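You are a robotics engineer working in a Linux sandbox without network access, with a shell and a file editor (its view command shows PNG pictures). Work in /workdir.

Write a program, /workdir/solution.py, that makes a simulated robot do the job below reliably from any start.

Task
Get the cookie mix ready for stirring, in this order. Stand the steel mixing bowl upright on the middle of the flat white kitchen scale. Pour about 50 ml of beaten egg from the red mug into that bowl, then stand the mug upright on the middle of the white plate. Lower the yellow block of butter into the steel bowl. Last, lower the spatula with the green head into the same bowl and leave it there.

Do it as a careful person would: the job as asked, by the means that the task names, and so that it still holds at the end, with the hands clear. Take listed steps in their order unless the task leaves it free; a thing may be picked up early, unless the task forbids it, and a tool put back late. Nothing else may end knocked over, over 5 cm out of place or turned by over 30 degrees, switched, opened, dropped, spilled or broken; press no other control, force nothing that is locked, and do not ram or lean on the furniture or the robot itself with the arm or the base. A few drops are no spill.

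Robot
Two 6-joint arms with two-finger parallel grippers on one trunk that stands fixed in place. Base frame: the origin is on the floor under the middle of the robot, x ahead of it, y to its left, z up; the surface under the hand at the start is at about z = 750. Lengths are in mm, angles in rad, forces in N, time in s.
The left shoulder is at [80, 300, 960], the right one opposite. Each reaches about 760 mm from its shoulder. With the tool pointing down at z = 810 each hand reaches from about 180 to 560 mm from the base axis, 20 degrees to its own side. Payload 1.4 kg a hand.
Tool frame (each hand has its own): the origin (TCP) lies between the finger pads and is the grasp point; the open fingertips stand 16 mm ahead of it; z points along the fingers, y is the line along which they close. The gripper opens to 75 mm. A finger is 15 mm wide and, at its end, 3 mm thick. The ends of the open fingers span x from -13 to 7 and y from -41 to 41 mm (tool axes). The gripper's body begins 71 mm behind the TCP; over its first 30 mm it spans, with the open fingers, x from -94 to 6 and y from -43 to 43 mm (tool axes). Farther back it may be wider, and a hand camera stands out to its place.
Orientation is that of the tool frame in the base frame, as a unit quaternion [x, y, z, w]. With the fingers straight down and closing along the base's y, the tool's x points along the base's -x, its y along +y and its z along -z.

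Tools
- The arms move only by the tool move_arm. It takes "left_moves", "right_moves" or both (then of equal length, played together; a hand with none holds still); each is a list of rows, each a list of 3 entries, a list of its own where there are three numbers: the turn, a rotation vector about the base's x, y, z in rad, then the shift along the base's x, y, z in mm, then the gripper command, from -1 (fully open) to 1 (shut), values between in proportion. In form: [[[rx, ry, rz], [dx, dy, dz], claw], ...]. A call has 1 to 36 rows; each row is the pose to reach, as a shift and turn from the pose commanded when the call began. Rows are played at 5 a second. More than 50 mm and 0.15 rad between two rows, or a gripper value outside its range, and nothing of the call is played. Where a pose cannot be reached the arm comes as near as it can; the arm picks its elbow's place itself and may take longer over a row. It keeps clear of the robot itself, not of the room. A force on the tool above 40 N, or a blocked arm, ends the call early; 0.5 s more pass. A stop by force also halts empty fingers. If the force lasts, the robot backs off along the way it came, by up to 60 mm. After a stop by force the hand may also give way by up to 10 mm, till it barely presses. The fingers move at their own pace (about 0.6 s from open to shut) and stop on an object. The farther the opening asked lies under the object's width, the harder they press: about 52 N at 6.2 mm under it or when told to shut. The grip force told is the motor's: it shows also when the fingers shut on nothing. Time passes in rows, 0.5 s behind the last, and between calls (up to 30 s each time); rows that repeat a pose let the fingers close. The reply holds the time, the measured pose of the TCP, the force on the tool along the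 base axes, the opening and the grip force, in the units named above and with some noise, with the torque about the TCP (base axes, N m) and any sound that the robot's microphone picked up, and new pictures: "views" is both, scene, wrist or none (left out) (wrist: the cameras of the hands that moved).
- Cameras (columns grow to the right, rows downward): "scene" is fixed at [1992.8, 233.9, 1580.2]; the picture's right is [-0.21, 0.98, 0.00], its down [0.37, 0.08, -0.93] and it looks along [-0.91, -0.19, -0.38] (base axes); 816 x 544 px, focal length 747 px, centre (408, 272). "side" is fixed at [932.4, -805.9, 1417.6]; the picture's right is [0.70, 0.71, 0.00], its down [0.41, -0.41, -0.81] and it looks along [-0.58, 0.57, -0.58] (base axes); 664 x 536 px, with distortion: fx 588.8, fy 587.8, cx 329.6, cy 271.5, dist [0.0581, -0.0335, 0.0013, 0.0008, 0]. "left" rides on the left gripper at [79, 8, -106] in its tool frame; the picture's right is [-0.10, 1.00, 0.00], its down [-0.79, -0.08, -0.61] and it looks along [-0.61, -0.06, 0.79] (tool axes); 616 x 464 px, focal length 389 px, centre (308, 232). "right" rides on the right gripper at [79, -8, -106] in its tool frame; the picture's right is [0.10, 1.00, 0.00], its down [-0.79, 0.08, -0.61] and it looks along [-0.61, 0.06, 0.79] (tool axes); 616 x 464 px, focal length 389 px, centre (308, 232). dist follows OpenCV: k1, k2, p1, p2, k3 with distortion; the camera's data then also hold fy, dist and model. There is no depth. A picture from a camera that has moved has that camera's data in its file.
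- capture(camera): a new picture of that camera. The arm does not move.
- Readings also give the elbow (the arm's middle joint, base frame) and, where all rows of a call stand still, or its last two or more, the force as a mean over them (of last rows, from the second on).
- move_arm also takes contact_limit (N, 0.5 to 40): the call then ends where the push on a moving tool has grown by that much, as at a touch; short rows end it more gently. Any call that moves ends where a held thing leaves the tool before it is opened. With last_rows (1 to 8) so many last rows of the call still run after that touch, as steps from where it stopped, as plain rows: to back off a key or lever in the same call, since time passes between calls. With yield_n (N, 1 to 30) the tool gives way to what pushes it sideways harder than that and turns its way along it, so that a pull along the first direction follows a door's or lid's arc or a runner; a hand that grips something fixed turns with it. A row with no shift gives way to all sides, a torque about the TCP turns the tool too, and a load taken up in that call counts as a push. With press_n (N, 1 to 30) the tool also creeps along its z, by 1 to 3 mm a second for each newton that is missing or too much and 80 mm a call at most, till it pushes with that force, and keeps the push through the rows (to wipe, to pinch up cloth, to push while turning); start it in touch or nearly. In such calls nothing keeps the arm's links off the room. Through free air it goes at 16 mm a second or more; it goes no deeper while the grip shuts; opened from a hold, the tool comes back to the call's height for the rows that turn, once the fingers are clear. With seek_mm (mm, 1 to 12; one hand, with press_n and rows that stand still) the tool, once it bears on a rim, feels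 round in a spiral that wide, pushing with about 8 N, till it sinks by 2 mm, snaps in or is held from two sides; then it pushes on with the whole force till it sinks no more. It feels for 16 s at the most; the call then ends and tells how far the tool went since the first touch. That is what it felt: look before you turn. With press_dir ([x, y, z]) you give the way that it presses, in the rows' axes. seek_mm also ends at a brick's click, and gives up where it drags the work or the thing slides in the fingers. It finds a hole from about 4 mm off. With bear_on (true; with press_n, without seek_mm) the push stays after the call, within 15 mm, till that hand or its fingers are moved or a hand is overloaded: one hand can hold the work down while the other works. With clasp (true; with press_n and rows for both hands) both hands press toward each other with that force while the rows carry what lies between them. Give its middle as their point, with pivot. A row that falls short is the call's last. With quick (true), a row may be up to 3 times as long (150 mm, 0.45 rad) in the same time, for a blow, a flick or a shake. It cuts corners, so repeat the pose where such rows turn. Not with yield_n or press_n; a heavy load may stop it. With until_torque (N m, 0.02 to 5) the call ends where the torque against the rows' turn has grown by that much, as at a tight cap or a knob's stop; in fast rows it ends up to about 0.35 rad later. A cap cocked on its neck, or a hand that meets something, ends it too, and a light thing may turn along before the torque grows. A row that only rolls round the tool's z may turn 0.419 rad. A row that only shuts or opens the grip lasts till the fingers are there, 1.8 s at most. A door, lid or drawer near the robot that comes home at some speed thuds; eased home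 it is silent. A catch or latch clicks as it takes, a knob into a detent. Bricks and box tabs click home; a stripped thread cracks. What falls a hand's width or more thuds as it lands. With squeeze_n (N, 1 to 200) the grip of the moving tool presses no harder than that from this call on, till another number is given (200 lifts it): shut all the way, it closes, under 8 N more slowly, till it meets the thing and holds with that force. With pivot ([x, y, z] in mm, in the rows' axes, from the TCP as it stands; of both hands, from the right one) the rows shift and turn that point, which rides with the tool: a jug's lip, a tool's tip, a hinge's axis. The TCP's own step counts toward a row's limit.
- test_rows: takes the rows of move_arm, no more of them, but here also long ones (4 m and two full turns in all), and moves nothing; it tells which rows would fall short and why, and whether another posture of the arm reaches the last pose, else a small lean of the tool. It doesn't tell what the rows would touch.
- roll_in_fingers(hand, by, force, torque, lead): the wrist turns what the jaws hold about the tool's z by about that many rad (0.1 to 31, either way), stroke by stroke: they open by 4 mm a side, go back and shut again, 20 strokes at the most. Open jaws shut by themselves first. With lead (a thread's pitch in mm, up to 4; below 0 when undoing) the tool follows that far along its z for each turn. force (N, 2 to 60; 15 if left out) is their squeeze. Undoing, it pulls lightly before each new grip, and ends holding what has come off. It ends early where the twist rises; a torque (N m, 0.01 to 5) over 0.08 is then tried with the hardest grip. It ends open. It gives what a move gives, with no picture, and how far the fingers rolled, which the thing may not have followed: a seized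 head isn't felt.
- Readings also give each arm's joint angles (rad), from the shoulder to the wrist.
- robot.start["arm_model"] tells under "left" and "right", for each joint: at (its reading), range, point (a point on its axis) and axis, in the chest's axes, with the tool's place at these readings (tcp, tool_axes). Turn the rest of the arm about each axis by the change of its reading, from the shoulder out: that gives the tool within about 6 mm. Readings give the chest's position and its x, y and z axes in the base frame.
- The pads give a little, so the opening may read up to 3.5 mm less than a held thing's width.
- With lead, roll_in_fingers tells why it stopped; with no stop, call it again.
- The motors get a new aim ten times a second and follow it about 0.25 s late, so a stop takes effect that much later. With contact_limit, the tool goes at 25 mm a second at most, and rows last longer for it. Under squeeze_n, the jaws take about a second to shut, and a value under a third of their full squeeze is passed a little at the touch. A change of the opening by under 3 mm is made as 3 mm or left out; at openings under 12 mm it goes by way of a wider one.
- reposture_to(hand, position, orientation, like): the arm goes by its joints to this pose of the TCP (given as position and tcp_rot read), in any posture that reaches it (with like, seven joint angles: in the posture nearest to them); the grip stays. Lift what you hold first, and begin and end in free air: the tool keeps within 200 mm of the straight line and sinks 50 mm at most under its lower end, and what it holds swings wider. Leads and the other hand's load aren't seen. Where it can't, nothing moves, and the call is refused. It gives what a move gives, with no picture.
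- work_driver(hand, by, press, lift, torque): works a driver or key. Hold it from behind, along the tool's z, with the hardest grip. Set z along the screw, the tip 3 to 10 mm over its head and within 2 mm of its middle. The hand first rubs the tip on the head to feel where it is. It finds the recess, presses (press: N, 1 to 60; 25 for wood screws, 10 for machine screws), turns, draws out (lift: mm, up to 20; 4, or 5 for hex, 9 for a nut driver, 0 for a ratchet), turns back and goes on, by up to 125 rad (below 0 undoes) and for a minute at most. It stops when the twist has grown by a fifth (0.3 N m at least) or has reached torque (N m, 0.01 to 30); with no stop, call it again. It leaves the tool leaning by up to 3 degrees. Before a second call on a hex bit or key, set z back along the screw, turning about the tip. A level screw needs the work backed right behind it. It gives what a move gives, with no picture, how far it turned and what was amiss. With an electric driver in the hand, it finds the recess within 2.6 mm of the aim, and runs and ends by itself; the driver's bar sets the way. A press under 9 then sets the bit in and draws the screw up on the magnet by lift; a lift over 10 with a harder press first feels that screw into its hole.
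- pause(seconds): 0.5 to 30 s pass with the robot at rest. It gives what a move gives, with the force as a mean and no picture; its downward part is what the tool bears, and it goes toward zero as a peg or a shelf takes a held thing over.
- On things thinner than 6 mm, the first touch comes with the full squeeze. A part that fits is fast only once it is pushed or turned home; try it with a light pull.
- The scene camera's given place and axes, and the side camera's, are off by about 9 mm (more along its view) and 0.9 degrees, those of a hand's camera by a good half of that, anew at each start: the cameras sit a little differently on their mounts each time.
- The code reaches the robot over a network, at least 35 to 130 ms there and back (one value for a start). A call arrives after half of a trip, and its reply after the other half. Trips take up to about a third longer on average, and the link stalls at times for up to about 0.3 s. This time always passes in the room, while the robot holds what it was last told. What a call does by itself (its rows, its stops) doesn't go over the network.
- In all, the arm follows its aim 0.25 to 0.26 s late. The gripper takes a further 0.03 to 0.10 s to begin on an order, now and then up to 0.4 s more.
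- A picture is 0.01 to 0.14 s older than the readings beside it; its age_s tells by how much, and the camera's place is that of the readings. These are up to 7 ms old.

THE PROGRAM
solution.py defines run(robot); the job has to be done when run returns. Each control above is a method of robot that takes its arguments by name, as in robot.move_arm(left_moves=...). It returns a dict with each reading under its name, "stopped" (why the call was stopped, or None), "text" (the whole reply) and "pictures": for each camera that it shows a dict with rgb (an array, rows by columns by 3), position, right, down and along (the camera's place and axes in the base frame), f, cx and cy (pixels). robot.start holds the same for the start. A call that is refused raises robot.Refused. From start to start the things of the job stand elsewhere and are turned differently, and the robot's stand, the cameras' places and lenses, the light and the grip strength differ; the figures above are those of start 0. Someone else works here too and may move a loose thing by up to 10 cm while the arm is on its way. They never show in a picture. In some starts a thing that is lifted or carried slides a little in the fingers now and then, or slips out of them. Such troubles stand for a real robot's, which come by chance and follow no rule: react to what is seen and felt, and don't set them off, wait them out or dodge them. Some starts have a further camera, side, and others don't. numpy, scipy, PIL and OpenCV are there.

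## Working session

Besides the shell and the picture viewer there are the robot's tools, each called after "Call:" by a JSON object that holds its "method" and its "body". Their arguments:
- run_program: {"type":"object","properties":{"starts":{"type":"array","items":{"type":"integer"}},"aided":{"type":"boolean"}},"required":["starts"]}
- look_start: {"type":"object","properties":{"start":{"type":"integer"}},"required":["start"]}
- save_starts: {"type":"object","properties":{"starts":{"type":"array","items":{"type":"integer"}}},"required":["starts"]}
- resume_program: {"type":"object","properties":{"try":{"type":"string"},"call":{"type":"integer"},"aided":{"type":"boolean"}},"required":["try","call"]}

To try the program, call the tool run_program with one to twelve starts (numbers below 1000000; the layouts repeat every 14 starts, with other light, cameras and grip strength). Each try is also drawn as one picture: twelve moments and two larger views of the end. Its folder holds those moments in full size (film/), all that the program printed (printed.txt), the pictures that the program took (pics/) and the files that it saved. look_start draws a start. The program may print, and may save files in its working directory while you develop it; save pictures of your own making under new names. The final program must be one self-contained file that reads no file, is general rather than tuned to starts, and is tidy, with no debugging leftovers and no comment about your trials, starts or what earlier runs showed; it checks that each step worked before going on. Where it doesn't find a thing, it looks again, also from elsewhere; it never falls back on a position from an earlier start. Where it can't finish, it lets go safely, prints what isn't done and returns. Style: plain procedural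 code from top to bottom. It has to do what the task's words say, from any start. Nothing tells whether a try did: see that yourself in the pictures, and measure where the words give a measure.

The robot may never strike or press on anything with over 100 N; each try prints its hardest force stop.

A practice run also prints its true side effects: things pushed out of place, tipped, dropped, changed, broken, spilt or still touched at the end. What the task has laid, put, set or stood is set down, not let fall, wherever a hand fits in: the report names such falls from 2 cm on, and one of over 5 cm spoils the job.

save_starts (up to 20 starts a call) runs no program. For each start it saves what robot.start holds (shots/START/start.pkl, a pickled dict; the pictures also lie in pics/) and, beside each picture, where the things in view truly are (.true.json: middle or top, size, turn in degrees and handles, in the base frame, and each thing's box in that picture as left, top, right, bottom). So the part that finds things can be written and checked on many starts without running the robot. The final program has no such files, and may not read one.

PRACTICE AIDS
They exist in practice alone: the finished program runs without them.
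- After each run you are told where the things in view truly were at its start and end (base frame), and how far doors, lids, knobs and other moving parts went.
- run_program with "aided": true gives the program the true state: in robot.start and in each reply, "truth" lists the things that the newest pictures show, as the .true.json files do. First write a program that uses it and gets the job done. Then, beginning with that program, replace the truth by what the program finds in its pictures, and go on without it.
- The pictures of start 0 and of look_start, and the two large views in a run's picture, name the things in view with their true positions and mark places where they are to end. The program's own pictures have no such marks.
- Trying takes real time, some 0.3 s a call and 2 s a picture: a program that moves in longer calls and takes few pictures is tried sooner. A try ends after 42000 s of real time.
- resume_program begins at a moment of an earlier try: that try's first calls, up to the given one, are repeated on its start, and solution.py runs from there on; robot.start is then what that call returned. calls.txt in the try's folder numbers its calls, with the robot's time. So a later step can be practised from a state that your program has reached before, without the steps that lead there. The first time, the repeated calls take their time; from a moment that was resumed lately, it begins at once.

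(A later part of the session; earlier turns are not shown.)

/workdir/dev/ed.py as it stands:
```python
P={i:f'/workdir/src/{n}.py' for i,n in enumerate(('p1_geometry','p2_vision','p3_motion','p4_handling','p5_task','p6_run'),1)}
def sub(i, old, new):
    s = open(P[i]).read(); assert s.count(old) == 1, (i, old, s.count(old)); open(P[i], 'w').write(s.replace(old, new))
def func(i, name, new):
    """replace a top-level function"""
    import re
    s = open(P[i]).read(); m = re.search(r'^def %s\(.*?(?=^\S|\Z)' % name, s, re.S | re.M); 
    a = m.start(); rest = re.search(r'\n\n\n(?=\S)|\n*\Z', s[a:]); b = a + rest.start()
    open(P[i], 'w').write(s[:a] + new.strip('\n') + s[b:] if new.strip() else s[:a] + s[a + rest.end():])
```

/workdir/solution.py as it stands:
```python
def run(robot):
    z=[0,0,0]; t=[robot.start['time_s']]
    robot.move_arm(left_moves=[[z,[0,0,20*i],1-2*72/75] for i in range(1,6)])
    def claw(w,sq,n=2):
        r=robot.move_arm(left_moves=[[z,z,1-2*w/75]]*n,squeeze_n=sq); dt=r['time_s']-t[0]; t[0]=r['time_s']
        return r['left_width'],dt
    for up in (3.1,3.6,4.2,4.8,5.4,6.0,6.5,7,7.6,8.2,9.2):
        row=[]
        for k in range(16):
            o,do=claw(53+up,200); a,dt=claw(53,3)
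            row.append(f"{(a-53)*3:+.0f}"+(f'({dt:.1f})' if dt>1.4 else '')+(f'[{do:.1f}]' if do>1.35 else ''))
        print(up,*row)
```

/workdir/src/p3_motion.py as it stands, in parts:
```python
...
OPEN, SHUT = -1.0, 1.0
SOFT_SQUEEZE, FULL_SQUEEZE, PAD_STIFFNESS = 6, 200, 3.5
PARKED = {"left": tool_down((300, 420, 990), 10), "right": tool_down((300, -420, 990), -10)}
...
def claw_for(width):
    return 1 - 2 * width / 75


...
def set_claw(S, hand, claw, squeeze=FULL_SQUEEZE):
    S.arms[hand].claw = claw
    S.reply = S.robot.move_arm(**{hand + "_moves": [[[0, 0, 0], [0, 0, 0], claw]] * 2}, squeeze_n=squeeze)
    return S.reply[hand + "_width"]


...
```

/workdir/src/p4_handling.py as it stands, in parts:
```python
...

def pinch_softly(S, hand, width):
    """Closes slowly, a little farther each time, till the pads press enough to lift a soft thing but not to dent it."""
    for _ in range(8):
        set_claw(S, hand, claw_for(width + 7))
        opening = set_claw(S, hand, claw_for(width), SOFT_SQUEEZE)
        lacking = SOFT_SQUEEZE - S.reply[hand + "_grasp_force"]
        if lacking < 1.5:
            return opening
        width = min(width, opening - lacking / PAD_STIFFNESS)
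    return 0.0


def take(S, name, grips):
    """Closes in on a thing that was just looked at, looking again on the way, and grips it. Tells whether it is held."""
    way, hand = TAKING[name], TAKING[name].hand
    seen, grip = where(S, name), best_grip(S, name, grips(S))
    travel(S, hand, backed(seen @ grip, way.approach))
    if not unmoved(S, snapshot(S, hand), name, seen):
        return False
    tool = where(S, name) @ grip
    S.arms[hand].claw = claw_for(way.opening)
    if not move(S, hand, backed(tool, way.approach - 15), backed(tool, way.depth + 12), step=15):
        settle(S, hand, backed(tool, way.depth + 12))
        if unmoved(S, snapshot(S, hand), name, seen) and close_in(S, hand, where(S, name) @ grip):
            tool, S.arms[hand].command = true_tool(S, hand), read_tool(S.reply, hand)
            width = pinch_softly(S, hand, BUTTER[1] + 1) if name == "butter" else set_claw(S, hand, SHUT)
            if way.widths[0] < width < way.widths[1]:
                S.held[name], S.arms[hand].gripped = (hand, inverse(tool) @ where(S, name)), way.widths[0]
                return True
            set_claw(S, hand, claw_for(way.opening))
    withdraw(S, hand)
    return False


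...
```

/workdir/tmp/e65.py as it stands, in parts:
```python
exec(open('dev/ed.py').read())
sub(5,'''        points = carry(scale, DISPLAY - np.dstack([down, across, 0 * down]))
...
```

```bash
cd /workdir && for n in 036 037 038 039 040 041 042 043 044 045 046 047 048 049 050 051 052; do echo "== $n $(wc -c < runs/${n}_start31019/printed.txt)"; done; for n in 044 045 046; do echo "== $n"; cat runs/${n}_start31019/solution.py; head -c 1800 runs/${n}_start31019/printed.txt; done
```

```text
== 036 455
== 037 556
== 038 2646
== 039 818
== 040 975
== 041 705
== 042 860
== 043 63
== 044 864
== 045 122
== 046 259
== 047 66
== 048 517
== 049 205
== 050 297
== 051 185
== 052 406
== 044
def run(robot):
    z=[0,0,0]; t=[robot.start['time_s']]
    def claw(w,sq,n=2):
        r=robot.move_arm(left_moves=[[z,z,1-2*w/75]]*n,squeeze_n=sq); dt=r['time_s']-t[0]; t[0]=r['time_s']
        return r['left_width'],r['left_grasp_force'],dt,r['stopped']
    for up,w,sq,osq,n in [(7,53.2,4,200,70),(15,53.2,4,200,40),(15,53.2,6,200,40),(7,53.2,6,6,40),(7,53.2,6,200,40)]:
        row=[]; lim=1.5+(up-7)/16
        for k in range(n):
            o=claw(w+up,osq); a,f,dt,st=claw(w,sq)
            row.append(f"{a:.1f}/{f:.0f}"+(f'({dt:.1f})' if dt>lim else '')+(f'[o{o[2]:.1f}]' if o[2]>1.5 else '')+('STOP' if st else ''))
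            if a+f/2.5<53.2 or (f<0.7 and a<53.9): break
        print(up,w,sq,osq,*row)
        if a+f/2.5<53.2 or (f<0.7 and a<53.9): break
    claw(72,200)
7 53.2 4 200 52.4/5 52.0/6STOP 53.4/2 52.0/6STOP 53.4/2 52.0/6 53.4/2 52.0/6STOP 53.4/2 52.0/6 52.4/5 52.0/7STOP 53.4/3 52.0/6 53.4/3 52.0/6STOP 53.4/3 52.0/6STOP 53.4/2 52.0/6 53.4/2 52.0/6 53.4/3 52.0/6STOP 53.4/2 52.0/6 52.4/5 52.7/4 52.7/4 53.4/3 52.0/6STOP 52.4/5 52.0/6 52.4/5 52.0/6STOP 53.4/2 52.0/6 52.4/5 52.0/6 52.4/5 52.4/4(1.6) 52.0/6 53.4/2 52.0/6 53.4/3 52.0/7 53.4/2 52.7/4 52.0/5 53.7/2 52.0/6 53.4/2 52.7/5(1.6) 52.0/6 52.4/5 52.0/6STOP 52.4/5 52.7/5 52.0/6 53.4/2 52.0/6 52.4/5 52.0/7STOP 52.4/5 52.7/4 52.7/4 52.0/5 53.7/3 52.0/6 52.4/5
15 53.2 4 200 52.0/6STOP 52.7/4 52.7/4 52.7/4(2.1) 52.7/4 52.7/4(2.1) 52.7/4 52.7/4 52.7/5(2.1) 53.0/3STOP 52.0/6STOP 52.7/4 52.7/5(2.1) 53.4/3 52.0/6 53.4/3 53.0/3 53.0/4 52.7/4 52.7/4 52.7/4 52.7/4 52.7/4 52.7/4(2.1) 53.4/4 53.7/2 52.4/6 53.0/4 52.7/4(2.1) 52.7/4 52.7/4(2.1) 53.4/3STOP 51.3/7STOP 52.7/0
== 045
def run(robot):
    z=[0,0,0]; t=[robot.start['time_s']]
    def claw(w,sq,n=2):
        r=robot.move_arm(left_moves=[[z,z,1-2*w/75]]*n,squeeze_n=sq); dt=r['time_s']-t[0]; t[0]=r['time_s']
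        return r['left_width'],r['left_grasp_force'],dt,r['stopped']
    for up,w,sq,osq,n in [(7,53.2,6,6,50),(7,52.6,6,6,30),(7,52.6,6,200,40)]:
        row=[]; lim=1.5+(up-7)/16
        for k in range(n):
            o=claw(w+up,osq); a,f,dt,st=claw(w,sq)
            row.append(f"{a:.1f}/{f:.0f}"+(f'({dt:.1f})' if dt>lim else '')+(f'[o{o[2]:.1f}]' if o[2]>1.35 else '')+('!' if st else '')+(f'<{o[0]}>' if abs(o[0]-w-up)>1.6 else ''))
            if a+f/2.5<53.2 or (f<0.7 and a<53.9): break
        print(up,w,sq,osq,*row)
        if a+f/2.5<53.2 or (f<0.7 and a<53.9): break
    claw(72,osq)
7 53.2 6 6 52.4/5 52.0/6 52.7/5 52.0/7 53.7/3 53.0/4 53.4/2 52.0/6 52.4/5 52.0/6 53.4/2 52.0/6 53.4/2 52.4/6 53.4/0(1.8)!
== 046
def run(robot):
    z=[0,0,0]; t=[robot.start['time_s']]
    def claw(w,sq,n=2):
        r=robot.move_arm(left_moves=[[z,z,1-2*w/75]]*n,squeeze_n=sq); dt=r['time_s']-t[0]; t[0]=r['time_s']
        return r['left_width'],r['left_grasp_force'],dt,r['stopped']
    for d,w,sq,n in [(3.1,54.5,4,3),(3.1,53.2,3,8),(3.1,52.4,3,10),(3.1,53.2,4.5,8),(3.1,52.4,4.5,14),(3.1,53.2,6,8),(3.1,52.4,6,30)]:
        row=[]
        for k in range(n):
            claw(w+2*d,200,1); o=claw(w+d,sq,1); a,f,dt,st=claw(w,sq)
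            row.append(f"{o[0]:.1f}>{a:.1f}/{f:.1f}"+(f'({dt:.1f})' if dt>1.35 else '')+('!' if st else ''))
            if a+f/2.5<53.2 or (f<0.7 and a<53.9): break
        print(d,w,sq,*row)
        if a+f/2.5<53.2 or (f<0.7 and a<53.9): break
    claw(72,200)
3.1 54.5 4 58.1>54.4/0.6 56.4>53.0/3.9 58.1>54.1/1.5
3.1 53.2 3 56.1>53.0/3.9 55.8>52.7/4.4 55.8>52.7/5.0 56.4>53.0/3.4 56.1>53.7/2.8 56.4>53.0/3.0 56.1>53.0/3.4 55.8>53.4/2.4
3.1 52.4 3 54.7>51.7/7.2! 54.7>52.0/5.9 56.1>53.4/2.3 54.7>53.4/3.1 54.7>52.7/0.1!
```

```bash
cd /workdir && for n in 036 037 039 040 041 042 043 047 048 049 050 051 052; do echo "== $n"; grep -E "for .* in \[|for .* in \(" runs/${n}_start31019/solution.py | cut -c1-220; head -c 900 runs/${n}_start31019/printed.txt; done
```

```text
== 036
    print({k: s[k] for k in s if k.startswith('left') or k in ('time_s','stopped')})
{'stopped': None, 'time_s': 78.5, 'left_position': [425.5, 228.8, 1014.5], 'left_tcp_rot': [0.109, 0.981, -0.024, 0.156], 'left_contact_force': [-0.6, 1.1, 0.8], 'left_mean force': [0.31, 0.29, 0.2], 'left_moment': [0.01, 0.03, 0.01], 'left_width': 74.8, 'left_grasp_force': 0.0, 'left_joint angles': [0.185, 0.272, 0.0, 1.37, 1.185, 1.546, -0.031], 'left_elbow': [149.9, 283.0, 1213.8], "left joints allow a turn about the tool's z of": [2.094, -2.094]}
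== 037
    print({k: s[k] for k in s if k.startswith('left') or k in ('time_s','stopped')})
{'stopped': 'stopped in row 2 (left hand): the held thing left the tool; the commanded pose is now the measured one', 'time_s': 60.5, 'left_position': [309.5, 228.0, 773.7], 'left_tcp_rot': [-0.119, 0.99, 0.015, 0.073], 'left_contact_force': [-2.4, 0.4, 0.5], 'left_mean force': [-0.27, -0.49, -0.11], 'left_moment': [0.0, -0.01, 0.09], 'left_width': 49.6, 'left_grasp_force': 6.3, 'left_joint angles': [0.255, 0.325, 0.0, 2.351, 0.34, 1.653, 0.487], 'left_elbow': [160.9, 274.0, 1209.8], "left joints allow a turn about the tool's z of": [2.793, -1.571]}
== 039
    for up,w,n in [(3.3,55,5),(3.3,54.4,6),(3.3,54.0,8),(3.3,53.6,10),(3.3,53.2,12),(3.3,52.8,10),(3.3,53.6,3)]:
3.3 55 58.1>55.1/0.2 58.1>55.1/0.3 58.1>55.1/0.6 58.1>55.4/0.4 58.1>55.4/0.5
3.3 54.4 58.1>54.4/0.9 57.5>54.7/0.9 57.5>54.7/0.4 57.8>54.7/0.0 57.5>54.7/0.1 57.5>54.7/0.0
3.3 54.0 57.5>53.7/0.2 57.5>53.7/0.0 57.5>53.7/0.0 57.5>53.7/0.0 57.5>53.7/0.0 57.5>53.7/0.0 57.5>53.7/0.1 57.5>53.7/0.1
3.3 53.6 56.4>53.7/0.0 56.4>53.7/0.1 56.4>53.7/0.0 56.4>53.7/0.1 56.4>53.7/0.1 56.4>53.7/0.3 56.8>53.7/0.0 56.8>53.7/0.0 56.8>53.7/0.8 56.8>53.7/0.4
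3.3 53.2 56.8>52.7/0.1 56.8>52.7/0.3 56.8>52.7/0.0 56.8>52.7/0.0 56.8>52.7/0.3 56.8>52.7/0.0 56.8>52.7/0.0 56.8>52.7/0.0 56.8>52.7/0.1 56.8>52.7/0.1 56.8>52.7/0.1 56.8>52.7/0.1
3.3 52.8 55.8>52.7/0.0* 55.8>52.7/0.0 55.8>52.7/0.1 55.8>53.0/0.3 55.8>53.0/0.2 55.8>53.0/0.3 55.8>53.0/0.1 55.8>53.0/0.2 55.8>53.0/0.1 55.8>53.0/0.0
3.3 53.6 56.8>54.1/0.1 56.8>54.1/0.0 56.8>54.1/0.0
== 040
    for up,w,sq,n in [(3.3,55,200,1),(3.3,54,200,2),(3.3,53.2,200,3),(3.3,52.6,200,3),(7,53.4,6,3),(3.3,53.2,200,3),(7,53.4,200,3),(3.3,52.0,200,3)]:
{'centre': [308.0, 226.0, 768.0], 'size': [100.0, 55.0, 36.0], 'yaw': 13.0, 'tilt': 0, 'foot_top_z': [750.0, 786.0]}
3.3 55 200 58.1>55.1/0.6 (up 782.8 55.1/0.7 z [306.0, 229.0, 768.0])
3.3 54 200 58.1>54.1/0.2* 57.1>54.1/0.0 (up 783.1 54.1/0.1 z [306.0, 229.0, 768.0])
3.3 53.2 200 57.1>53.0/0.0 56.1>53.0/0.0 56.1>53.0/0.1 (up 783.3 53.0/0.1 z [306.0, 231.0, 768.0])
3.3 52.6 200 56.1>52.0/0.1 56.1>52.4/0.1 56.1>52.4/0.1 (up 782.7 52.4/0.0 z [305.0, 231.0, 768.0])
7 53.4 6 60.2>53.0/0.2 60.2>54.4/0.0 60.5>53.4/0.1 (up 783.7 53.4/0.0 z [305.0, 231.0, 768.0])
3.3 53.2 200 56.4>53.4/0.0 56.4>53.4/0.4 56.4>53.4/0.0 (up 783.4 53.4/0.0 z [305.0, 231.0, 768.0])
7 53.4 200 60.5>53.4/0.0 60.5>53.4/0.1 60.5>53.4/0.0 (up 783.9 53.4/0.0 z [305.0, 231.0, 768.0])
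3.3 52.0 200 53.7>53.7/0.3 53.7>53.4/0.2 53.4>53.4/0.1 (up 783.8 53.4/0.1 z [305.0, 231.0, 768.0])
{'centre': [305.0, 231.0, 768.0], 'size': == 041
    for up,w,sq,n in [(7,54.5,2,3),(7,53.2,2,10),(7,53.2,3,14),(7,53.2,4,14),(7,53.2,5,14),(7,53.2,6,14)]:
7 54.5 2 55.1/0.4 54.4/0.9 54.4/1.1
7 53.2 2 54.1/2.4 53.4/3.3 52.7/4.8 54.1/2.4 53.4/2.3 52.4/5.2(1.6) 52.4/4.4(1.7) 52.4/4.6(1.7) 52.7/4.4 54.1/1.7
7 53.2 3 52.4/4.9 53.7/2.2(1.5) 53.4/2.8 53.7/2.8 51.3/8.1 51.3/8.6 51.3/8.7 53.4/3.2 52.7/4.5 52.7/5.1(1.6) 51.3/8.2 52.7/3.7 53.4/2.2 52.4/4.6
7 53.2 4 52.7/4.4 52.0/5.7 53.7/2.7 52.0/5.6 53.4/2.5 52.0/6.3 53.4/2.3 52.0/6.0 53.4/2.9 52.7/4.1 52.0/5.6 53.4/2.8 52.7/3.8 52.0/6.0
7 53.2 5 53.4/2.8 52.0/5.8 52.4/4.5 52.0/6.0 53.4/2.5 52.0/5.6 53.4/2.7 52.0/5.6 52.4/4.9 52.0/6.8 53.4/2.5 52.0/5.9 53.4/2.3 52.7/4.6
7 53.2 6 52.4/5.5 53.7/2.5 52.4/5.4 52.0/6.3 52.4/5.0 52.4/5.1 52.0/6.7 52.4/4.7 52.0/6.2 53.4/2.6 52.4/5.5 53.4/0.1(1.8) 53.4/0.0 54.4/0.0
== 042
    for sq in (1,2,3,4,5,6,8,200):
        for n in (1,1,3,3,6):
    for sq,osq,n in ((6,200,60),(2,200,40)):
1 56(1.3) 62 56 58 47
2 56(1.3) 62 57 58 47
3 62 56(1.3) 57 57 47
4 56(1.3) 56(1.3) 57 56 47
5 63 53(1.4) 56 56 46
6 62 53(1.4) 51(1.6) 54 47
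8 56(1.3) 62 58 61 47
200 10(1.4) 10 10 10 10
6 200 55(1.3) 54(1.3) 56(1.3) 62 53(1.5) 54(1.4) 56(1.4) 56(1.3) 55(1.3) 56(1.3) 50(1.6) 56(1.3) 63 63 54(1.3) 62 62 56(1.3) 62 53(1.5) 62 56(1.3) 54(1.4) 62 62 56(1.3) 57(1.3) 54(1.4) 62 62 56(1.3) 62 62 59(1.2) 56(1.3) 62 56(1.3) 62 56(1.4) 56(1.3) 62 62 62 47(1.9) 63 56(1.3) 56(1.3) 56(1.3) 62 56(1.3) 56(1.3) 56(1.4) 58(1.3) 56(1.3) 63 56(1.3) 63 55(1.5) 54(1.4) 56(1.4)
2 200 56(1.3) 56(1.4) 57(1.3) 54(1.4) 56(1.3) 59(1.3) 56(1.4) 56(1.3) 56(1.4) 51(1.6) 56(1.4) 56(1.3) 56(1.4) 51(1.6) 63 58(1.3) 56(1.3) 56(1.4) 56(1.3) 62 56(1.3) 56(1.3) 63 56(1.4) 58(1.4) 60 56(1.4) 56(1.3) 58(1.3) 58(1.3) 62 56(1.4) 56(1.4) 56(1.3) 54(1.4) 56(1.3) 53(1.5) 56(1.3) 64 53(1.4)
== 043
    for up,w,sq,osq,n in [(7,53.2,4,200,70),(15,53.2,4,200,40),(15,53.2,6,200,40),(7,53.2,6,6,40),(7,53.2,6,200,40)]:
7 53.2 4 200 52.4/5 52.0/6STOP 53.4/2 52.0/6STOP 53.4/2 52.0/6
== 047
0,0,1,1,2!,6@53.3:52.4 1,2,6@53.3:52.4 0,0,0L,0,0,0,1,5@50.5:49.6
== 048
    for up,w0,sq,osq,n in [(7,53.2,2,200,90),(7,53.2,1,200,30),(7,53.2,3,200,90)]:
7 53.2 2 200 90 8L! 2 8! 3 2 3 2 1 8! 3 2! 5 2 3 2 4 4 2! 4 3 5 4 2 1 2 1 2 5! 4! 2 2 2 3 2 3 2 4! 2 2 3 2 2 2 2L 2 3 2 2 2 2 3 2 4 2 2 2 3 2 2 2 3 5! 5! 2 3 4 2 4 3 5! 2 3 1 4 4! 2 2 3! 1L 4! 2 1! 2 3 1 1 2 5 3 2
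7 53.2 1 200 30 2 2 2 1 2 2 2 1 1 2 3 2 1 3 2 1 2 1 2 2 2 2 1 2 3 2 2 3 1 1
7 53.2 3 200 90 5 2 5L 2 3 2 4L 3 5 8! 4L 2 6 2 3 5L 4L 4 3 2 3 2 6! 2 8! 2 5 5L 5L 4 3 2 3 5 2 5! 2 8! 8! 2 4L 4L 3 5 2 8! 8! 8! 4 2 4 8! 5 2 2 2 5 2 3 2 8! 3 4 1 3! 2 4 4L 8! 11 0L! 2 5L 4 3! 2 8! 4 3 3 3 2 2 3 3! 5 1 6! 5 4
== 049
19 02437 00046 004 04L2433!7 00L5 0435! 0233410! 26 000L000222!6 55.3:55.1/0.2 54.0:55.1/0.0 53.9:54.4/0.0 53.2:54.4/0.1 53.1:53.4/0.0 52.2:52.4/0.0 51.2:51.7/1.6 51.1:51.0/1.5 50.4:50.7/1.9 50.2:49.0/6.1
== 050
22 0243235 0148! 12!23235 024323232232323432 54.8:55.4/0.1 54.2:54.7/2.3 54.2:52.7/4.0 53.0:53.4/3.0 52.9:53.7/2.4 52.9:53.0/3.2 52.8:53.7/2.4 52.8:53.0/3.3 52.7:53.7/2.3 52.7:54.1/2.0 52.6:53.0/3.1 52.6:53.4/2.1 52.5:53.0/3.3 52.5:53.4/2.5 52.4:53.0/3.3 52.4:52.7/4.2 52.3:53.4/2.6 52.3:53.7/1.6
== 051
22 028! 0318! 14226 05 004 25 0438! 05 012235 0126 05 116 05 00L0124!28! 55.1:55.4/0.1 54.1:54.1/0.0 52.8:51.7/0.5 50.6:51.0/1.3 50.2:50.3/2.5 49.9:50.0/4.2 49.9:50.7/2.5 49.9:48.6/8.4
== 052
174 58 28 9 46 22245L 5 35 32323245 8 43323232328 45L 22323233326 235 25 3L2223434 22222323333327 2326 5L 5L 9 8 8 8 4L323235 5L 8 36 222425 328 9 8 432333238L 9 35 8 235 23232328 433323232324236 45 45 2228 9 429 9 35 235L 1L443321L00126 53.0:53.0/1.2 52.4:53.0/3.6 52.4:52.7/4.1 52.4:53.4/3.4 52.4:53.0/3.1 52.4:53.7/2.0 52.4:52.7/1.1 52.1:52.0/0.0 51.0:51.0/0.0 50.0:50.0/0.8 49.3:49.3/1.7 48.9:47.9/5.6
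```

```bash
cd /workdir && cp -r src tmp/src_v2 && python3 - <<'EOF'
exec(open('dev/ed.py').read())
func(4,'pinch_softly','''
def pinch_softly(S, hand, width):
    """Closes slowly, time and again, till the pads press enough to lift a soft thing but not to dent it."""
    touches = [width - 0.7] * 2
    for _ in range(20):
        asked = np.median(touches[-3:]) - 1.1
        set_claw(S, hand, claw_for(asked + 7))
        opening = set_claw(S, hand, claw_for(asked), SOFT_SQUEEZE)
        force = S.reply[hand + "_grasp_force"]
        say('   pinch', round(asked, 1), opening, force)
        if force > SOFT_SQUEEZE + 0.2:
            return opening
        touches.append(opening + force / PAD_STIFFNESS)
    return 0.0
''')
sub(4,'pinch_softly(S, hand, BUTTER[1] + 1)','pinch_softly(S, hand, BUTTER[1])')
sub(3,'SOFT_SQUEEZE, FULL_SQUEEZE, PAD_STIFFNESS = 6, 200, 3.5','SOFT_SQUEEZE, FULL_SQUEEZE, PAD_STIFFNESS = 4, 200, 2.7')
EOF
grep -n "^BUTTER\| BUTTER =" src/*.py
for r in runs/035_start31016 runs/035_start31021 runs/035_start31008 runs/035_start31009 runs/033_start31001; do echo $r; wc -l $r/calls.txt; done; sed -n 1,400p runs/035_start31016/calls.txt | awk '{printf "%s:%s:%s ", $1,$2,substr($4,1,1)}' | tail -c 1500
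```

```text
src/p1_geometry.py:132:BUTTER = np.array([100.0, 55.0, 36.0])
runs/035_start31016
224 runs/035_start31016/calls.txt
runs/035_start31021
250 runs/035_start31021/calls.txt
runs/035_start31008
209 runs/035_start31008/calls.txt
runs/035_start31009
224 runs/035_start31009/calls.txt
runs/033_start31001
226 runs/033_start31001/calls.txt
100:152.4:c 101:153.8:m 102:155.3:p 103:155.4:c 104:156.9:m 105:158.3:p 106:158.4:c 107:159.9:m 108:161.3:p 109:161.4:c 110:162.9:m 111:164.3:p 112:164.4:c 113:165.9:p 114:166.0:c 115:167.5:p 116:167.6:c 117:169.1:p 118:169.2:c 119:170.7:p 120:170.8:c 121:172.3:p 122:172.5:c 123:174.0:m 124:175.4:p 125:175.6:c 126:177.0:p 127:177.2:c 128:178.6:p 129:178.7:c 130:180.2:p 131:180.3:c 132:181.8:p 133:181.9:c 134:183.4:p 135:183.5:c 136:185.0:p 137:185.1:c 138:186.6:m 139:188.1:p 140:188.2:c 141:189.7:p 142:189.8:c 143:191.2:p 144:191.3:c 145:192.8:p 146:192.9:c 147:194.4:p 148:194.5:c 149:196.0:p 150:196.1:c 151:200.4:m 152:201.8:p 153:201.9:c 154:203.4:p 155:203.5:c 156:205.0:p 157:205.1:c 158:206.6:p 159:206.7:c 160:210.0:m 161:214.9:m 162:219.9:m 163:220.0:c 164:222.3:m 165:224.1:m 166:225.8:m 167:226.8:m 168:228.0:m 169:230.0:m 170:232.0:m 171:232.1:c 172:234.0:m 173:237.1:m 174:237.2:c 175:241.1:m 176:241.2:c 177:243.5:m 178:244.5:m 179:244.7:c 180:247.5:m 181:248.7:m 182:249.9:m 183:251.2:m 184:252.4:m 185:253.4:m 186:254.8:m 187:258.4:m 188:263.5:m 189:263.6:c 190:266.5:m 191:268.4:m 192:269.4:m 193:270.6:m 194:272.6:m 195:275.2:m 196:275.4:c 197:278.9:m 198:281.5:m 199:281.6:c 200:285.0:m 201:285.1:c 202:287.4:m 203:288.4:m 204:288.6:c 205:290.9:m 206:292.4:m 207:294.2:m 208:297.4:m 209:300.4:m 210:300.5:c 211:304.2:m 212:306.0:m 213:307.1:m 214:308.3:m 215:310.3:m 216:312.5:m 217:312.6:c 218:316.1:m 219:319.7:m 220:319.8:c 221:323.4:m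 222:325.3:m 223:325.4:c 224:327.3:m 
```

```bash
cd /workdir && cat > solution.py <<'EOF'
import numpy as np
def run(robot):
    z=[0,0,0]
    print(robot.start['left_position'], robot.start['left_width'])
    def claw(w,sq,n=2):
        r=robot.move_arm(left_moves=[[z,z,1-2*w/75]]*n,squeeze_n=sq)
        return r['left_width'],r['left_grasp_force']
    out=[]
    for rep in range(50):
        touches=[54.3]*2; row=[]
        for k in range(20):
            asked=np.median(touches[-3:])-1.1
            claw(asked+7,200); a,f=claw(asked,4)
            row.append(f"{asked:.1f}:{a:.1f}/{f:.1f}" if rep<4 or k>3 else f"{f:.0f}")
            if f>4.2: break
            touches.append(a+f/2.7)
        out.append(','.join(row))
        if a+f/2.7<53.3: break
    print(len(out),*out)
    claw(72,200)
EOF
```

```text
(no output)
```

Call:
{"method": "resume_program", "body": {"try": "035_start31016", "call": 180}}

```text
start 31016: the program ran to its end; ended at 438 s after 153 calls; force stops 0; side effects: none; picture: runs/054_start31016/film.png
truly, at the start (base frame, mm): steel mixing bowl middle [570.0, 150.0, 801.0], turned -90.0 degrees; kitchen scale pan top [398.0, 0.0, 768.0], turned -90.0 degrees; mug middle [377.0, -185.0, 797.0], turned -150.0 degrees; side plate middle [323.0, -427.0, 761.0], turned -21.0 degrees; butter middle [391.0, 177.0, 768.0], turned -98.0 degrees; silicone spatula middle [380.0, 300.0, 756.0], turned 0.0 degrees; lid middle [570.0, 370.0, 853.0], turned -80.0 degrees; choc spread jar middle [570.0, 370.0, 805.0], turned -80.0 degrees; kitchen scale tare button middle [294.0, -55.0, 769.0], slid to -0.0 (shut 0.0, open 2.0); kitchen scale middle [380.0, 0.0, 759.0], turned -90.0 degrees; checked tea towel middle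 [679.0, -207.0, 752.0], its own corners [[620.0, -395.0, 751.0], [619.0, -394.0, 753.0], [874.0, -235.0, 753.0], [875.0, -236.0, 751.0]], 51% lying open; teaspoon middle [350.0, 650.0, 757.0], turned -90.0 degrees; wooden spoon middle [680.0, -475.0, 758.0], turned 2.0 degrees; salt drum middle [814.0, 255.0, 840.0], turned -65.0 degrees
truly, at the end (base frame, mm): steel mixing bowl middle [398.0, -3.0, 819.0], turned -108.0 degrees; kitchen scale pan top [398.0, 0.0, 768.0], turned -90.0 degrees; mug middle [310.0, -419.0, 802.0], turned 151.0 degrees; side plate middle [323.0, -427.0, 761.0], turned -21.0 degrees; butter middle [390.0, 179.0, 768.0], turned -98.0 degrees; silicone spatula middle [380.0, 300.0, 756.0], turned 0.0 degrees; kitchen scale middle [380.0, 0.0, 759.0], turned -90.0 degrees; kitchen scale tare button middle [294.0, -55.0, 769.0], slid to -0.0 (shut 0.0, open 2.0); choc spread jar middle [570.0, 370.0, 805.0], turned -80.0 degrees; lid middle [570.0, 370.0, 853.0], turned -80.0 degrees; salt drum middle [814.0, 255.0, 840.0], turned -65.0 degrees
truly, parts that move: kitchen scale tare button slides from 0 (shut) to 2 (open) mm: -0 at the start, -0 to -0 on the way, -0 at the end
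[394.6, 166.7, 776.8] 72.1
50 53.2:53.7/3.0,53.2:51.6/10.6 53.2:52.4/7.0 53.2:53.7/2.4,53.2:53.5/3.5,53.5:54.0/2.7,53.7:52.9/4.9 53.2:52.4/6.8 6 7 2,7 3,7 5 7 3,7 6 5 3,5 7 6 4,6 4,3,7 3,6 10 5 7 10 5 3,10 7 3,3,6 10 7 2,4,6 10 8 5 3,2,6 5 7 5 4,6 7 5 5 3,6 4,6 4,6 5 7 6 10 4,3,2,6 10
```

Call:
{"method": "resume_program", "body": {"try": "035_start31019", "call": 31}}

```text
start 31019: the program ran to its end; ended at 111 s after 49 calls; force stops 0; side effects: butter broken; picture: runs/055_start31019/film.png
truly, at the start (base frame, mm): steel mixing bowl middle [520.0, 200.0, 801.0], turned -90.0 degrees; kitchen scale pan top [348.0, 50.0, 768.0], turned -90.0 degrees; mug middle [299.0, -165.0, 797.0], turned -106.0 degrees; side plate middle [302.0, -405.0, 761.0], turned 118.0 degrees; butter middle [308.0, 226.0, 768.0], turned 13.0 degrees; silicone spatula middle [349.0, 452.0, 756.0], turned 52.0 degrees; lid middle [520.0, 420.0, 853.0], turned -80.0 degrees; choc spread jar middle [520.0, 420.0, 805.0], turned -80.0 degrees; kitchen scale middle [330.0, 50.0, 759.0], turned -90.0 degrees; checked tea towel middle [629.0, -157.0, 752.0], its own corners [[570.0, -345.0, 751.0], [569.0, -344.0, 753.0], [824.0, -185.0, 753.0], [825.0, -186.0, 751.0]], 51% lying open; wooden spoon middle [630.0, -425.0, 758.0], turned 2.0 degrees; kitchen scale tare button middle [244.0, -5.0, 769.0], slid to -0.0 (shut 0.0, open 2.0); salt drum lid middle [764.0, 305.0, 928.0], turned -65.0 degrees; salt drum middle [764.0, 305.0, 840.0], turned -65.0 degrees; teaspoon middle [300.0, 700.0, 757.0], turned -90.0 degrees; tablespoon middle [760.0, -356.0, 754.0], turned -174.0 degrees
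truly, at the end (base frame, mm): steel mixing bowl middle [520.0, 200.0, 801.0], turned -90.0 degrees; kitchen scale pan top [348.0, 50.0, 768.0], turned -90.0 degrees; mug middle [299.0, -165.0, 797.0], turned -106.0 degrees; side plate middle [302.0, -405.0, 761.0], turned 118.0 degrees; butter middle [308.0, 227.0, 768.0], turned 13.0 degrees; silicone spatula middle [349.0, 452.0, 756.0], turned 52.0 degrees; kitchen scale middle [330.0, 50.0, 759.0], turned -90.0 degrees; kitchen scale tare button middle [244.0, -5.0, 769.0], slid to -0.0 (shut 0.0, open 2.0); choc spread jar middle [520.0, 420.0, 805.0], turned -80.0 degrees; lid middle [520.0, 420.0, 853.0], turned -80.0 degrees; wooden spoon middle [630.0, -425.0, 758.0], turned 2.0 degrees
truly, parts that move: kitchen scale tare button slides from 0 (shut) to 2 (open) mm: -0 at the start, -0 to -0 on the way, -0 at the end
[309.4, 228.2, 773.7] 56.1
5 53.2:52.4/5.2 53.2:52.0/5.7 53.2:52.4/5.2 53.2:52.0/4.3 0,0,0,0,51.6:51.7/0.1,50.6:51.0/1.2,50.6:50.3/0.0,50.3:51.3/0.1,50.2:51.3/0.0,50.2:51.3/0.1,50.2:51.3/0.0,50.2:51.3/0.2,50.2:51.3/0.1,50.2:50.3/0.0,50.2:50.3/0.1,49.2:49.3/0.3,49.2:50.3/0.1,49.2:47.9/2.0,48.3:47.9/1.7,47.5:47.6/2.7
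```

```bash
cd /workdir && tail -c 200 runs/040_start31019/printed.txt; echo; cat runs/055_start31019/calls.txt | awk 'NR>1{printf "%s:%.1f ", $1,$2-p} {p=$2}' | head -c 900; echo; for n in 047 049 051; do echo == $n; cat runs/${n}_start31019/solution.py | head -24; awk 'NR>1{printf "%.1f ", $2-p} {p=$2}' runs/${n}_start31019/calls.txt | tail -c 130; echo; done
```

```text
7>53.7/0.3 53.7>53.4/0.2 53.4>53.4/0.1 (up 783.8 53.4/0.1 z [305.0, 231.0, 768.0])
{'centre': [305.0, 231.0, 768.0], 'size': [100.0, 55.0, 36.0], 'yaw': 13.0, 'tilt': 0, 'foot_top_z': [750.0, 786.0]}

2:2.3 3:0.1 4:4.0 5:0.1 6:3.5 7:0.2 8:3.7 9:0.2 10:3.3 11:0.2 12:2.4 13:2.3 14:0.1 15:3.4 16:0.2 17:2.4 18:0.1 19:2.8 20:0.1 21:3.0 22:1.3 23:2.5 24:0.2 25:3.4 26:0.1 27:2.2 28:0.3 29:2.8 30:1.2 31:1.2 32:1.1 33:1.0 34:1.2 35:1.8 36:1.2 37:1.2 38:1.1 39:1.3 40:1.1 41:1.2 42:1.1 43:1.2 44:1.3 45:1.2 46:1.2 47:1.3 48:1.2 49:1.2 50:1.2 51:1.3 52:1.0 53:1.7 54:1.1 55:1.0 56:1.2 57:1.2 58:1.3 59:1.2 60:1.4 61:1.5 62:1.2 63:1.2 64:1.3 65:1.4 66:1.0 67:1.2 68:1.2 69:1.3 70:1.0 71:1.2 72:1.4 73:1.2 74:1.2 75:1.2 76:1.6 77:1.2 78:1.2 79:1.3 80:1.2 
== 047
def run(robot):
    z=[0,0,0]; t=[robot.start['time_s']]
    def claw(w,**k):
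        r=robot.move_arm(left_moves=[[z,z,1-2*w/75]]*2,**k); dt=r['time_s']-t[0]; t[0]=r['time_s']
        return r['left_width'],r['left_grasp_force'],dt,r['stopped']
    robot.pause(seconds=0.73)
    out=[]
    for p in range(55):
        width=56 if p==0 else 54.3; row=[]
        for k in range(12):
            claw(width+7); a,f,dt,st=claw(width,squeeze_n=4)
            row.append(f"{f:.0f}"+('L' if dt>1.5 else '')+('!' if st else ''))
            if f>4.3: break
            width=min(width-0.1,a-(3.2-f)/2.7)
        out.append(','.join(row)+f'@{width:.1f}:{a}')
        if a<51: break
    print(*out)
    claw(72)
2 1.2 1.1 1.2 1.2 1.3 1.2 1.4 1.3 1.2 1.2 1.3 1.2 1.3 1.2 1.2 1.2 1.3 1.2 1.3 1.0 1.7 1.2 1.2 1.1 1.2 1.3 1.3 1.2 1.2 1.3 1.2 1.2 
== 049
import random
def run(robot):
    z=[0,0,0]; t=[robot.start['time_s']]; random.seed(2)
    def claw(w,sq):
        r=robot.move_arm(left_moves=[[z,z,1-2*w/75]]*2,squeeze_n=sq); dt=r['time_s']-t[0]; t[0]=r['time_s']
        return r['left_width'],r['left_grasp_force'],dt,r['stopped']
    robot.pause(seconds=0.57)
    out=[]
    for p in range(60):
        width=55.2+random.uniform(-.5,.5); row=[]; det=[]
        for k in range(14):
            claw(width+7,200); a,f,dt,st=claw(width,4)
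            row.append(f"{f:.0f}"+('L' if dt>1.5 else '')+('!' if st else '')); det.append(f'{width:.1f}:{a}/{f}')
            if f>4.3: break
            width=min(width-0.05,a+f/2.7-1.2)
        out.append(''.join(row))
        if a<51 or f<4.3: out+=det; break
    print(len(out),*out)
    claw(72,200)
3 1.2 1.3 1.3 1.2 1.2 1.2 1.5 1.5 1.2 1.2 1.3 1.2 1.2 1.1 1.2 1.2 1.8 1.0 1.4 1.0 1.2 1.3 1.3 1.0 1.2 1.2 1.3 1.2 1.3 1.2 1.2 1.3 
== 051
import random
def run(robot):
    z=[0,0,0]; t=[robot.start['time_s']]; random.seed(2)
    def claw(w,sq):
        r=robot.move_arm(left_moves=[[z,z,1-2*w/75]]*2,squeeze_n=sq); dt=r['time_s']-t[0]; t[0]=r['time_s']
        return r['left_width'],r['left_grasp_force'],dt,r['stopped']
    robot.pause(seconds=1.13)
    out=[]
    for p in range(60):
        width=55.2+random.uniform(-.5,.5); row=[]; det=[]
        for k in range(24):
            claw(width+7,200); a,f,dt,st=claw(width,3)
            row.append(f"{f:.0f}"+('L' if dt>1.5 else '')+('!' if st else '')); det.append(f'{width:.1f}:{a}/{f}')
            if f>4.2: break
            width=min(width,a+f/2.7-1.3)
        out.append(''.join(row))
        if a<51: out+=det; break
    print(len(out),*out)
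    claw(72,200)
3 1.0 1.2 1.3 1.0 1.2 1.7 1.2 1.2 1.3 1.0 1.0 1.2 1.3 1.0 1.2 1.3 1.2 1.1 1.7 1.3 1.2 1.2 1.3 1.0 1.3 1.2 1.3 1.1 1.2 1.2 1.4 1.3 
```

```bash
cd /workdir && cat > solution.py <<'EOF'
import numpy as np
def run(robot):
    z=[0,0,0]
    def claw(w,sq,n=2):
        r=robot.move_arm(left_moves=[[z,z,1-2*w/75]]*n,squeeze_n=sq)
        return r['left_width'],r['left_grasp_force']
    robot.pause(seconds=0.9)
    for rep in range(14):
        o=claw(60.2,4); a,f=claw(53.2,4); b,g=claw(53.2,4); c,h=claw(53.2,200); d,i=claw(53.2,4)
        print(f"{o[0]} > {a}/{f} same {b}/{g} full {c}/{h} soft {d}/{i}")
        if d+i/2.7<53.6: break
    claw(72,4)
EOF
```

```text
(no output)
```

Call:
{"method": "resume_program", "body": {"try": "035_start31019", "call": 31}}

```text
start 31019: the program ran to its end; ended at 132 s after 72 calls; force stops 0; side effects: none; picture: runs/056_start31019/film.png
truly, at the start (base frame, mm): steel mixing bowl middle [520.0, 200.0, 801.0], turned -90.0 degrees; kitchen scale pan top [348.0, 50.0, 768.0], turned -90.0 degrees; mug middle [299.0, -165.0, 797.0], turned -106.0 degrees; side plate middle [302.0, -405.0, 761.0], turned 118.0 degrees; butter middle [308.0, 226.0, 768.0], turned 13.0 degrees; silicone spatula middle [349.0, 452.0, 756.0], turned 52.0 degrees; lid middle [520.0, 420.0, 853.0], turned -80.0 degrees; choc spread jar middle [520.0, 420.0, 805.0], turned -80.0 degrees; kitchen scale middle [330.0, 50.0, 759.0], turned -90.0 degrees; checked tea towel middle [629.0, -157.0, 752.0], its own corners [[570.0, -345.0, 751.0], [569.0, -344.0, 753.0], [824.0, -185.0, 753.0], [825.0, -186.0, 751.0]], 51% lying open; wooden spoon middle [630.0, -425.0, 758.0], turned 2.0 degrees; kitchen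 scale tare button middle [244.0, -5.0, 769.0], slid to -0.0 (shut 0.0, open 2.0); salt drum lid middle [764.0, 305.0, 928.0], turned -65.0 degrees; salt drum middle [764.0, 305.0, 840.0], turned -65.0 degrees; teaspoon middle [300.0, 700.0, 757.0], turned -90.0 degrees; tablespoon middle [760.0, -356.0, 754.0], turned -174.0 degrees
truly, at the end (base frame, mm): steel mixing bowl middle [520.0, 200.0, 801.0], turned -90.0 degrees; kitchen scale pan top [348.0, 50.0, 768.0], turned -90.0 degrees; mug middle [299.0, -165.0, 797.0], turned -106.0 degrees; side plate middle [302.0, -405.0, 761.0], turned 118.0 degrees; butter middle [308.0, 227.0, 768.0], turned 13.0 degrees; silicone spatula middle [349.0, 452.0, 756.0], turned 52.0 degrees; kitchen scale middle [330.0, 50.0, 759.0], turned -90.0 degrees; kitchen scale tare button middle [244.0, -5.0, 769.0], slid to -0.0 (shut 0.0, open 2.0); choc spread jar middle [520.0, 420.0, 805.0], turned -80.0 degrees; lid middle [520.0, 420.0, 853.0], turned -80.0 degrees; wooden spoon middle [630.0, -425.0, 758.0], turned 2.0 degrees
truly, parts that move: kitchen scale tare button slides from 0 (shut) to 2 (open) mm: -0 at the start, -0 to -0 on the way, -0 at the end; dial turns from 0 (shut) to 355 (open) degrees: 0 at the start, 0 to 0 on the way, 0 at the end
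60.2 > 52.4/4.6 same 52.4/5.0 full 52.4/5.2 soft 52.4/5.4
60.5 > 51.3/9.5 same 51.3/9.0 full 51.3/8.9 soft 51.3/9.2
60.5 > 52.0/5.5 same 52.0/6.0 full 52.0/5.9 soft 52.0/5.8
59.8 > 53.4/1.8 same 53.4/2.0 full 53.4/2.1 soft 53.4/1.6
60.5 > 52.0/5.8 same 52.0/6.3 full 52.0/6.1 soft 52.0/6.4
59.8 > 53.4/2.7 same 53.4/1.9 full 53.4/2.5 soft 53.4/2.2
60.5 > 52.7/4.2 same 52.7/5.1 full 52.7/4.7 soft 52.7/4.2
60.5 > 52.0/6.0 same 52.0/6.3 full 52.0/5.6 soft 52.0/5.9
60.2 > 52.4/5.6 same 52.4/4.8 full 52.4/5.2 soft 52.4/5.0
60.5 > 52.0/6.4 same 52.0/5.8 full 52.0/6.4 soft 52.0/6.6
59.8 > 52.4/4.4 same 52.4/4.1 full 52.4/4.5 soft 52.4/4.4
60.5 > 52.0/5.7 same 52.0/5.6 full 52.0/6.4 soft 52.0/6.0
60.2 > 53.4/2.4 same 53.4/2.1 full 53.4/2.2 soft 53.4/2.3
60.5 > 52.0/5.9 same 52.0/5.9 full 52.0/6.0 soft 52.0/5.9
```

```bash
cd /workdir && cat > tmp/loop.py <<'EOF'
def run(robot):
    z=[0,0,0]; t=[robot.start['time_s']]
    def claw(w,sq,n=2):
        r=robot.move_arm(left_moves=[[z,z,1-2*w/75]]*n,squeeze_n=sq); dt=r['time_s']-t[0]; t[0]=r['time_s']
        return r['left_width'],r['left_grasp_force'],dt
    robot.pause(seconds=PAUSE)
    row=[]; det=[]
    for k in range(260):
        claw(60.2,200); a,f,dt=claw(53.2,SQ)
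        row.append(f"{min(f,9):.0f}"+('L' if dt>1.55 else '')); det.append((a,f,round(dt,1)))
        if f<0.9 and a<53.6: break
    print(len(row),sum(d[1]>4.2 for d in det),''.join(row),det[-3:])
    claw(72,200)
EOF
(echo "PAUSE=1.37; SQ=3"; cat tmp/loop.py) > solution.py
```

```text
(no output)
```

Call:
{"method": "resume_program", "body": {"try": "035_start31019", "call": 31}}

```text
start 31019: the program ran to its end; ended at 116 s after 50 calls; force stops 0; side effects: butter broken; picture: runs/057_start31019/film.png
truly, at the start (base frame, mm): steel mixing bowl middle [520.0, 200.0, 801.0], turned -90.0 degrees; kitchen scale pan top [348.0, 50.0, 768.0], turned -90.0 degrees; mug middle [299.0, -165.0, 797.0], turned -106.0 degrees; side plate middle [302.0, -405.0, 761.0], turned 118.0 degrees; butter middle [308.0, 226.0, 768.0], turned 13.0 degrees; silicone spatula middle [349.0, 452.0, 756.0], turned 52.0 degrees; lid middle [520.0, 420.0, 853.0], turned -80.0 degrees; choc spread jar middle [520.0, 420.0, 805.0], turned -80.0 degrees; kitchen scale middle [330.0, 50.0, 759.0], turned -90.0 degrees; checked tea towel middle [629.0, -157.0, 752.0], its own corners [[570.0, -345.0, 751.0], [569.0, -344.0, 753.0], [824.0, -185.0, 753.0], [825.0, -186.0, 751.0]], 51% lying open; wooden spoon middle [630.0, -425.0, 758.0], turned 2.0 degrees; kitchen scale tare button middle [244.0, -5.0, 769.0], slid to -0.0 (shut 0.0, open 2.0); salt drum lid middle [764.0, 305.0, 928.0], turned -65.0 degrees; salt drum middle [764.0, 305.0, 840.0], turned -65.0 degrees; teaspoon middle [300.0, 700.0, 757.0], turned -90.0 degrees; tablespoon middle [760.0, -356.0, 754.0], turned -174.0 degrees
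truly, at the end (base frame, mm): steel mixing bowl middle [520.0, 200.0, 801.0], turned -90.0 degrees; kitchen scale pan top [348.0, 50.0, 768.0], turned -90.0 degrees; mug middle [299.0, -165.0, 797.0], turned -106.0 degrees; side plate middle [302.0, -405.0, 761.0], turned 118.0 degrees; butter middle [308.0, 227.0, 768.0], turned 13.0 degrees; silicone spatula middle [349.0, 452.0, 756.0], turned 52.0 degrees; kitchen scale middle [330.0, 50.0, 759.0], turned -90.0 degrees; kitchen scale tare button middle [244.0, -5.0, 769.0], slid to -0.0 (shut 0.0, open 2.0); choc spread jar middle [520.0, 420.0, 805.0], turned -80.0 degrees; lid middle [520.0, 420.0, 853.0], turned -80.0 degrees; wooden spoon middle [630.0, -425.0, 758.0], turned 2.0 degrees
truly, parts that move: kitchen scale tare button slides from 0 (shut) to 2 (open) mm: -0 at the start, -0 to -0 on the way, -0 at the end
24 9 28932253L23289885L424321L00 [(53.4, 1.3, 2.1), (53.7, 0.1, 1.2), (51.7, 0.1, 1.2)]
```

```bash
cd /workdir && (echo "PAUSE=1.71; SQ=4"; cat tmp/loop.py) > solution.py
```

```text
(no output)
```

Call:
{"method": "resume_program", "body": {"try": "035_start31019", "call": 31}}

```text
start 31019: the program ran to its end; ended at 697 s after 522 calls; force stops 0; side effects: none; picture: runs/058_start31019/film.png
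truly, at the start (base frame, mm): steel mixing bowl middle [520.0, 200.0, 801.0], turned -90.0 degrees; kitchen scale pan top [348.0, 50.0, 768.0], turned -90.0 degrees; mug middle [299.0, -165.0, 797.0], turned -106.0 degrees; side plate middle [302.0, -405.0, 761.0], turned 118.0 degrees; butter middle [308.0, 226.0, 768.0], turned 13.0 degrees; silicone spatula middle [349.0, 452.0, 756.0], turned 52.0 degrees; lid middle [520.0, 420.0, 853.0], turned -80.0 degrees; choc spread jar middle [520.0, 420.0, 805.0], turned -80.0 degrees; kitchen scale middle [330.0, 50.0, 759.0], turned -90.0 degrees; checked tea towel middle [629.0, -157.0, 752.0], its own corners [[570.0, -345.0, 751.0], [569.0, -344.0, 753.0], [824.0, -185.0, 753.0], [825.0, -186.0, 751.0]], 51% lying open; wooden spoon middle [630.0, -425.0, 758.0], turned 2.0 degrees; kitchen scale tare button middle [244.0, -5.0, 769.0], slid to -0.0 (shut 0.0, open 2.0); salt drum lid middle [764.0, 305.0, 928.0], turned -65.0 degrees; salt drum middle [764.0, 305.0, 840.0], turned -65.0 degrees; teaspoon middle [300.0, 700.0, 757.0], turned -90.0 degrees; tablespoon middle [760.0, -356.0, 754.0], turned -174.0 degrees
truly, at the end (base frame, mm): steel mixing bowl middle [520.0, 200.0, 801.0], turned -90.0 degrees; kitchen scale pan top [348.0, 50.0, 768.0], turned -90.0 degrees; mug middle [299.0, -165.0, 797.0], turned -106.0 degrees; side plate middle [302.0, -405.0, 761.0], turned 118.0 degrees; butter middle [307.0, 229.0, 768.0], turned 13.0 degrees; silicone spatula middle [349.0, 452.0, 756.0], turned 52.0 degrees; kitchen scale middle [330.0, 50.0, 759.0], turned -90.0 degrees; kitchen scale tare button middle [244.0, -5.0, 769.0], slid to -0.0 (shut 0.0, open 2.0); choc spread jar middle [520.0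, 420.0, 805.0], turned -80.0 degrees; lid middle [520.0, 420.0, 853.0], turned -80.0 degrees; wooden spoon middle [630.0, -425.0, 758.0], turned 2.0 degrees; teaspoon middle [300.0, 700.0, 757.0], turned -90.0 degrees
truly, parts that move: kitchen scale tare button slides from 0 (shut) to 2 (open) mm: -0 at the start, -0 to -0 on the way, -0 at the end
260 157 5635L6263626262635344L634L65L54626363657L5652624L624L63646262626244L63624L4L52524434L65624626362626262465465735L4624L45276L3634L62624425463626262634L65657263626644286672626546242736243944396365724396362555L624L6252654L626365656266465634L656563636256962746265L4L43954L3996596262556565 [(52.4, 5.4, 1.3), (52.0, 6.5, 1.3), (52.4, 5.2, 1.2)]
```

```bash
cd /workdir && grep -n "SOFT_SQUEEZE" src/*.py && python3 dev/final.py && grep -nE "say\(|truth|checkpoint|pickle" solution.py; python3 -c "import ast;ast.parse(open('solution.py').read())" && cp solution.py tmp/final_v3.py && diff tmp/final_v2.py solution.py
```

```text
src/p3_motion.py:6:SOFT_SQUEEZE, FULL_SQUEEZE, PAD_STIFFNESS = 4, 200, 2.7
src/p4_handling.py:84:        opening = set_claw(S, hand, claw_for(asked), SOFT_SQUEEZE)
src/p4_handling.py:87:        if force > SOFT_SQUEEZE + 0.2:
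unused top: ['run']
UNDEFINED in move {'sweep', 'origin', 'hold', 'step'}
unused in mug_grips {'S'}
unused in butter_grips {'S'}
unused in spatula_grips {'S'}
unused fields: []
1595 lines; longest 130 ; >130: 0
641c641
< SOFT_SQUEEZE, FULL_SQUEEZE, PAD_STIFFNESS = 6, 200, 3.5
---
> SOFT_SQUEEZE, FULL_SQUEEZE, PAD_STIFFNESS = 4, 200, 2.7
985,990c985,992
<     """Closes slowly, a little farther each time, till the pads press enough to lift a soft thing but not to dent it."""
<     for _ in range(8):
<         set_claw(S, hand, claw_for(width + 7))
<         opening = set_claw(S, hand, claw_for(width), SOFT_SQUEEZE)
<         lacking = SOFT_SQUEEZE - S.reply[hand + "_grasp_force"]
<         if lacking < 1.5:
---
>     """Closes slowly, time and again, till the pads press enough to lift a soft thing but not to dent it."""
>     touches = [width - 0.7] * 2
>     for _ in range(20):
>         asked = np.median(touches[-3:]) - 1.1
>         set_claw(S, hand, claw_for(asked + 7))
>         opening = set_claw(S, hand, claw_for(asked), SOFT_SQUEEZE)
>         force = S.reply[hand + "_grasp_force"]
>         if force > SOFT_SQUEEZE + 0.2:
992c994
<         width = min(width, opening - lacking / PAD_STIFFNESS)
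---
>         touches.append(opening + force / PAD_STIFFNESS)
1009c1011
<             width = pinch_softly(S, hand, BUTTER[1] + 1) if name == "butter" else set_claw(S, hand, SHUT)
---
>             width = pinch_softly(S, hand, BUTTER[1]) if name == "butter" else set_claw(S, hand, SHUT)
```

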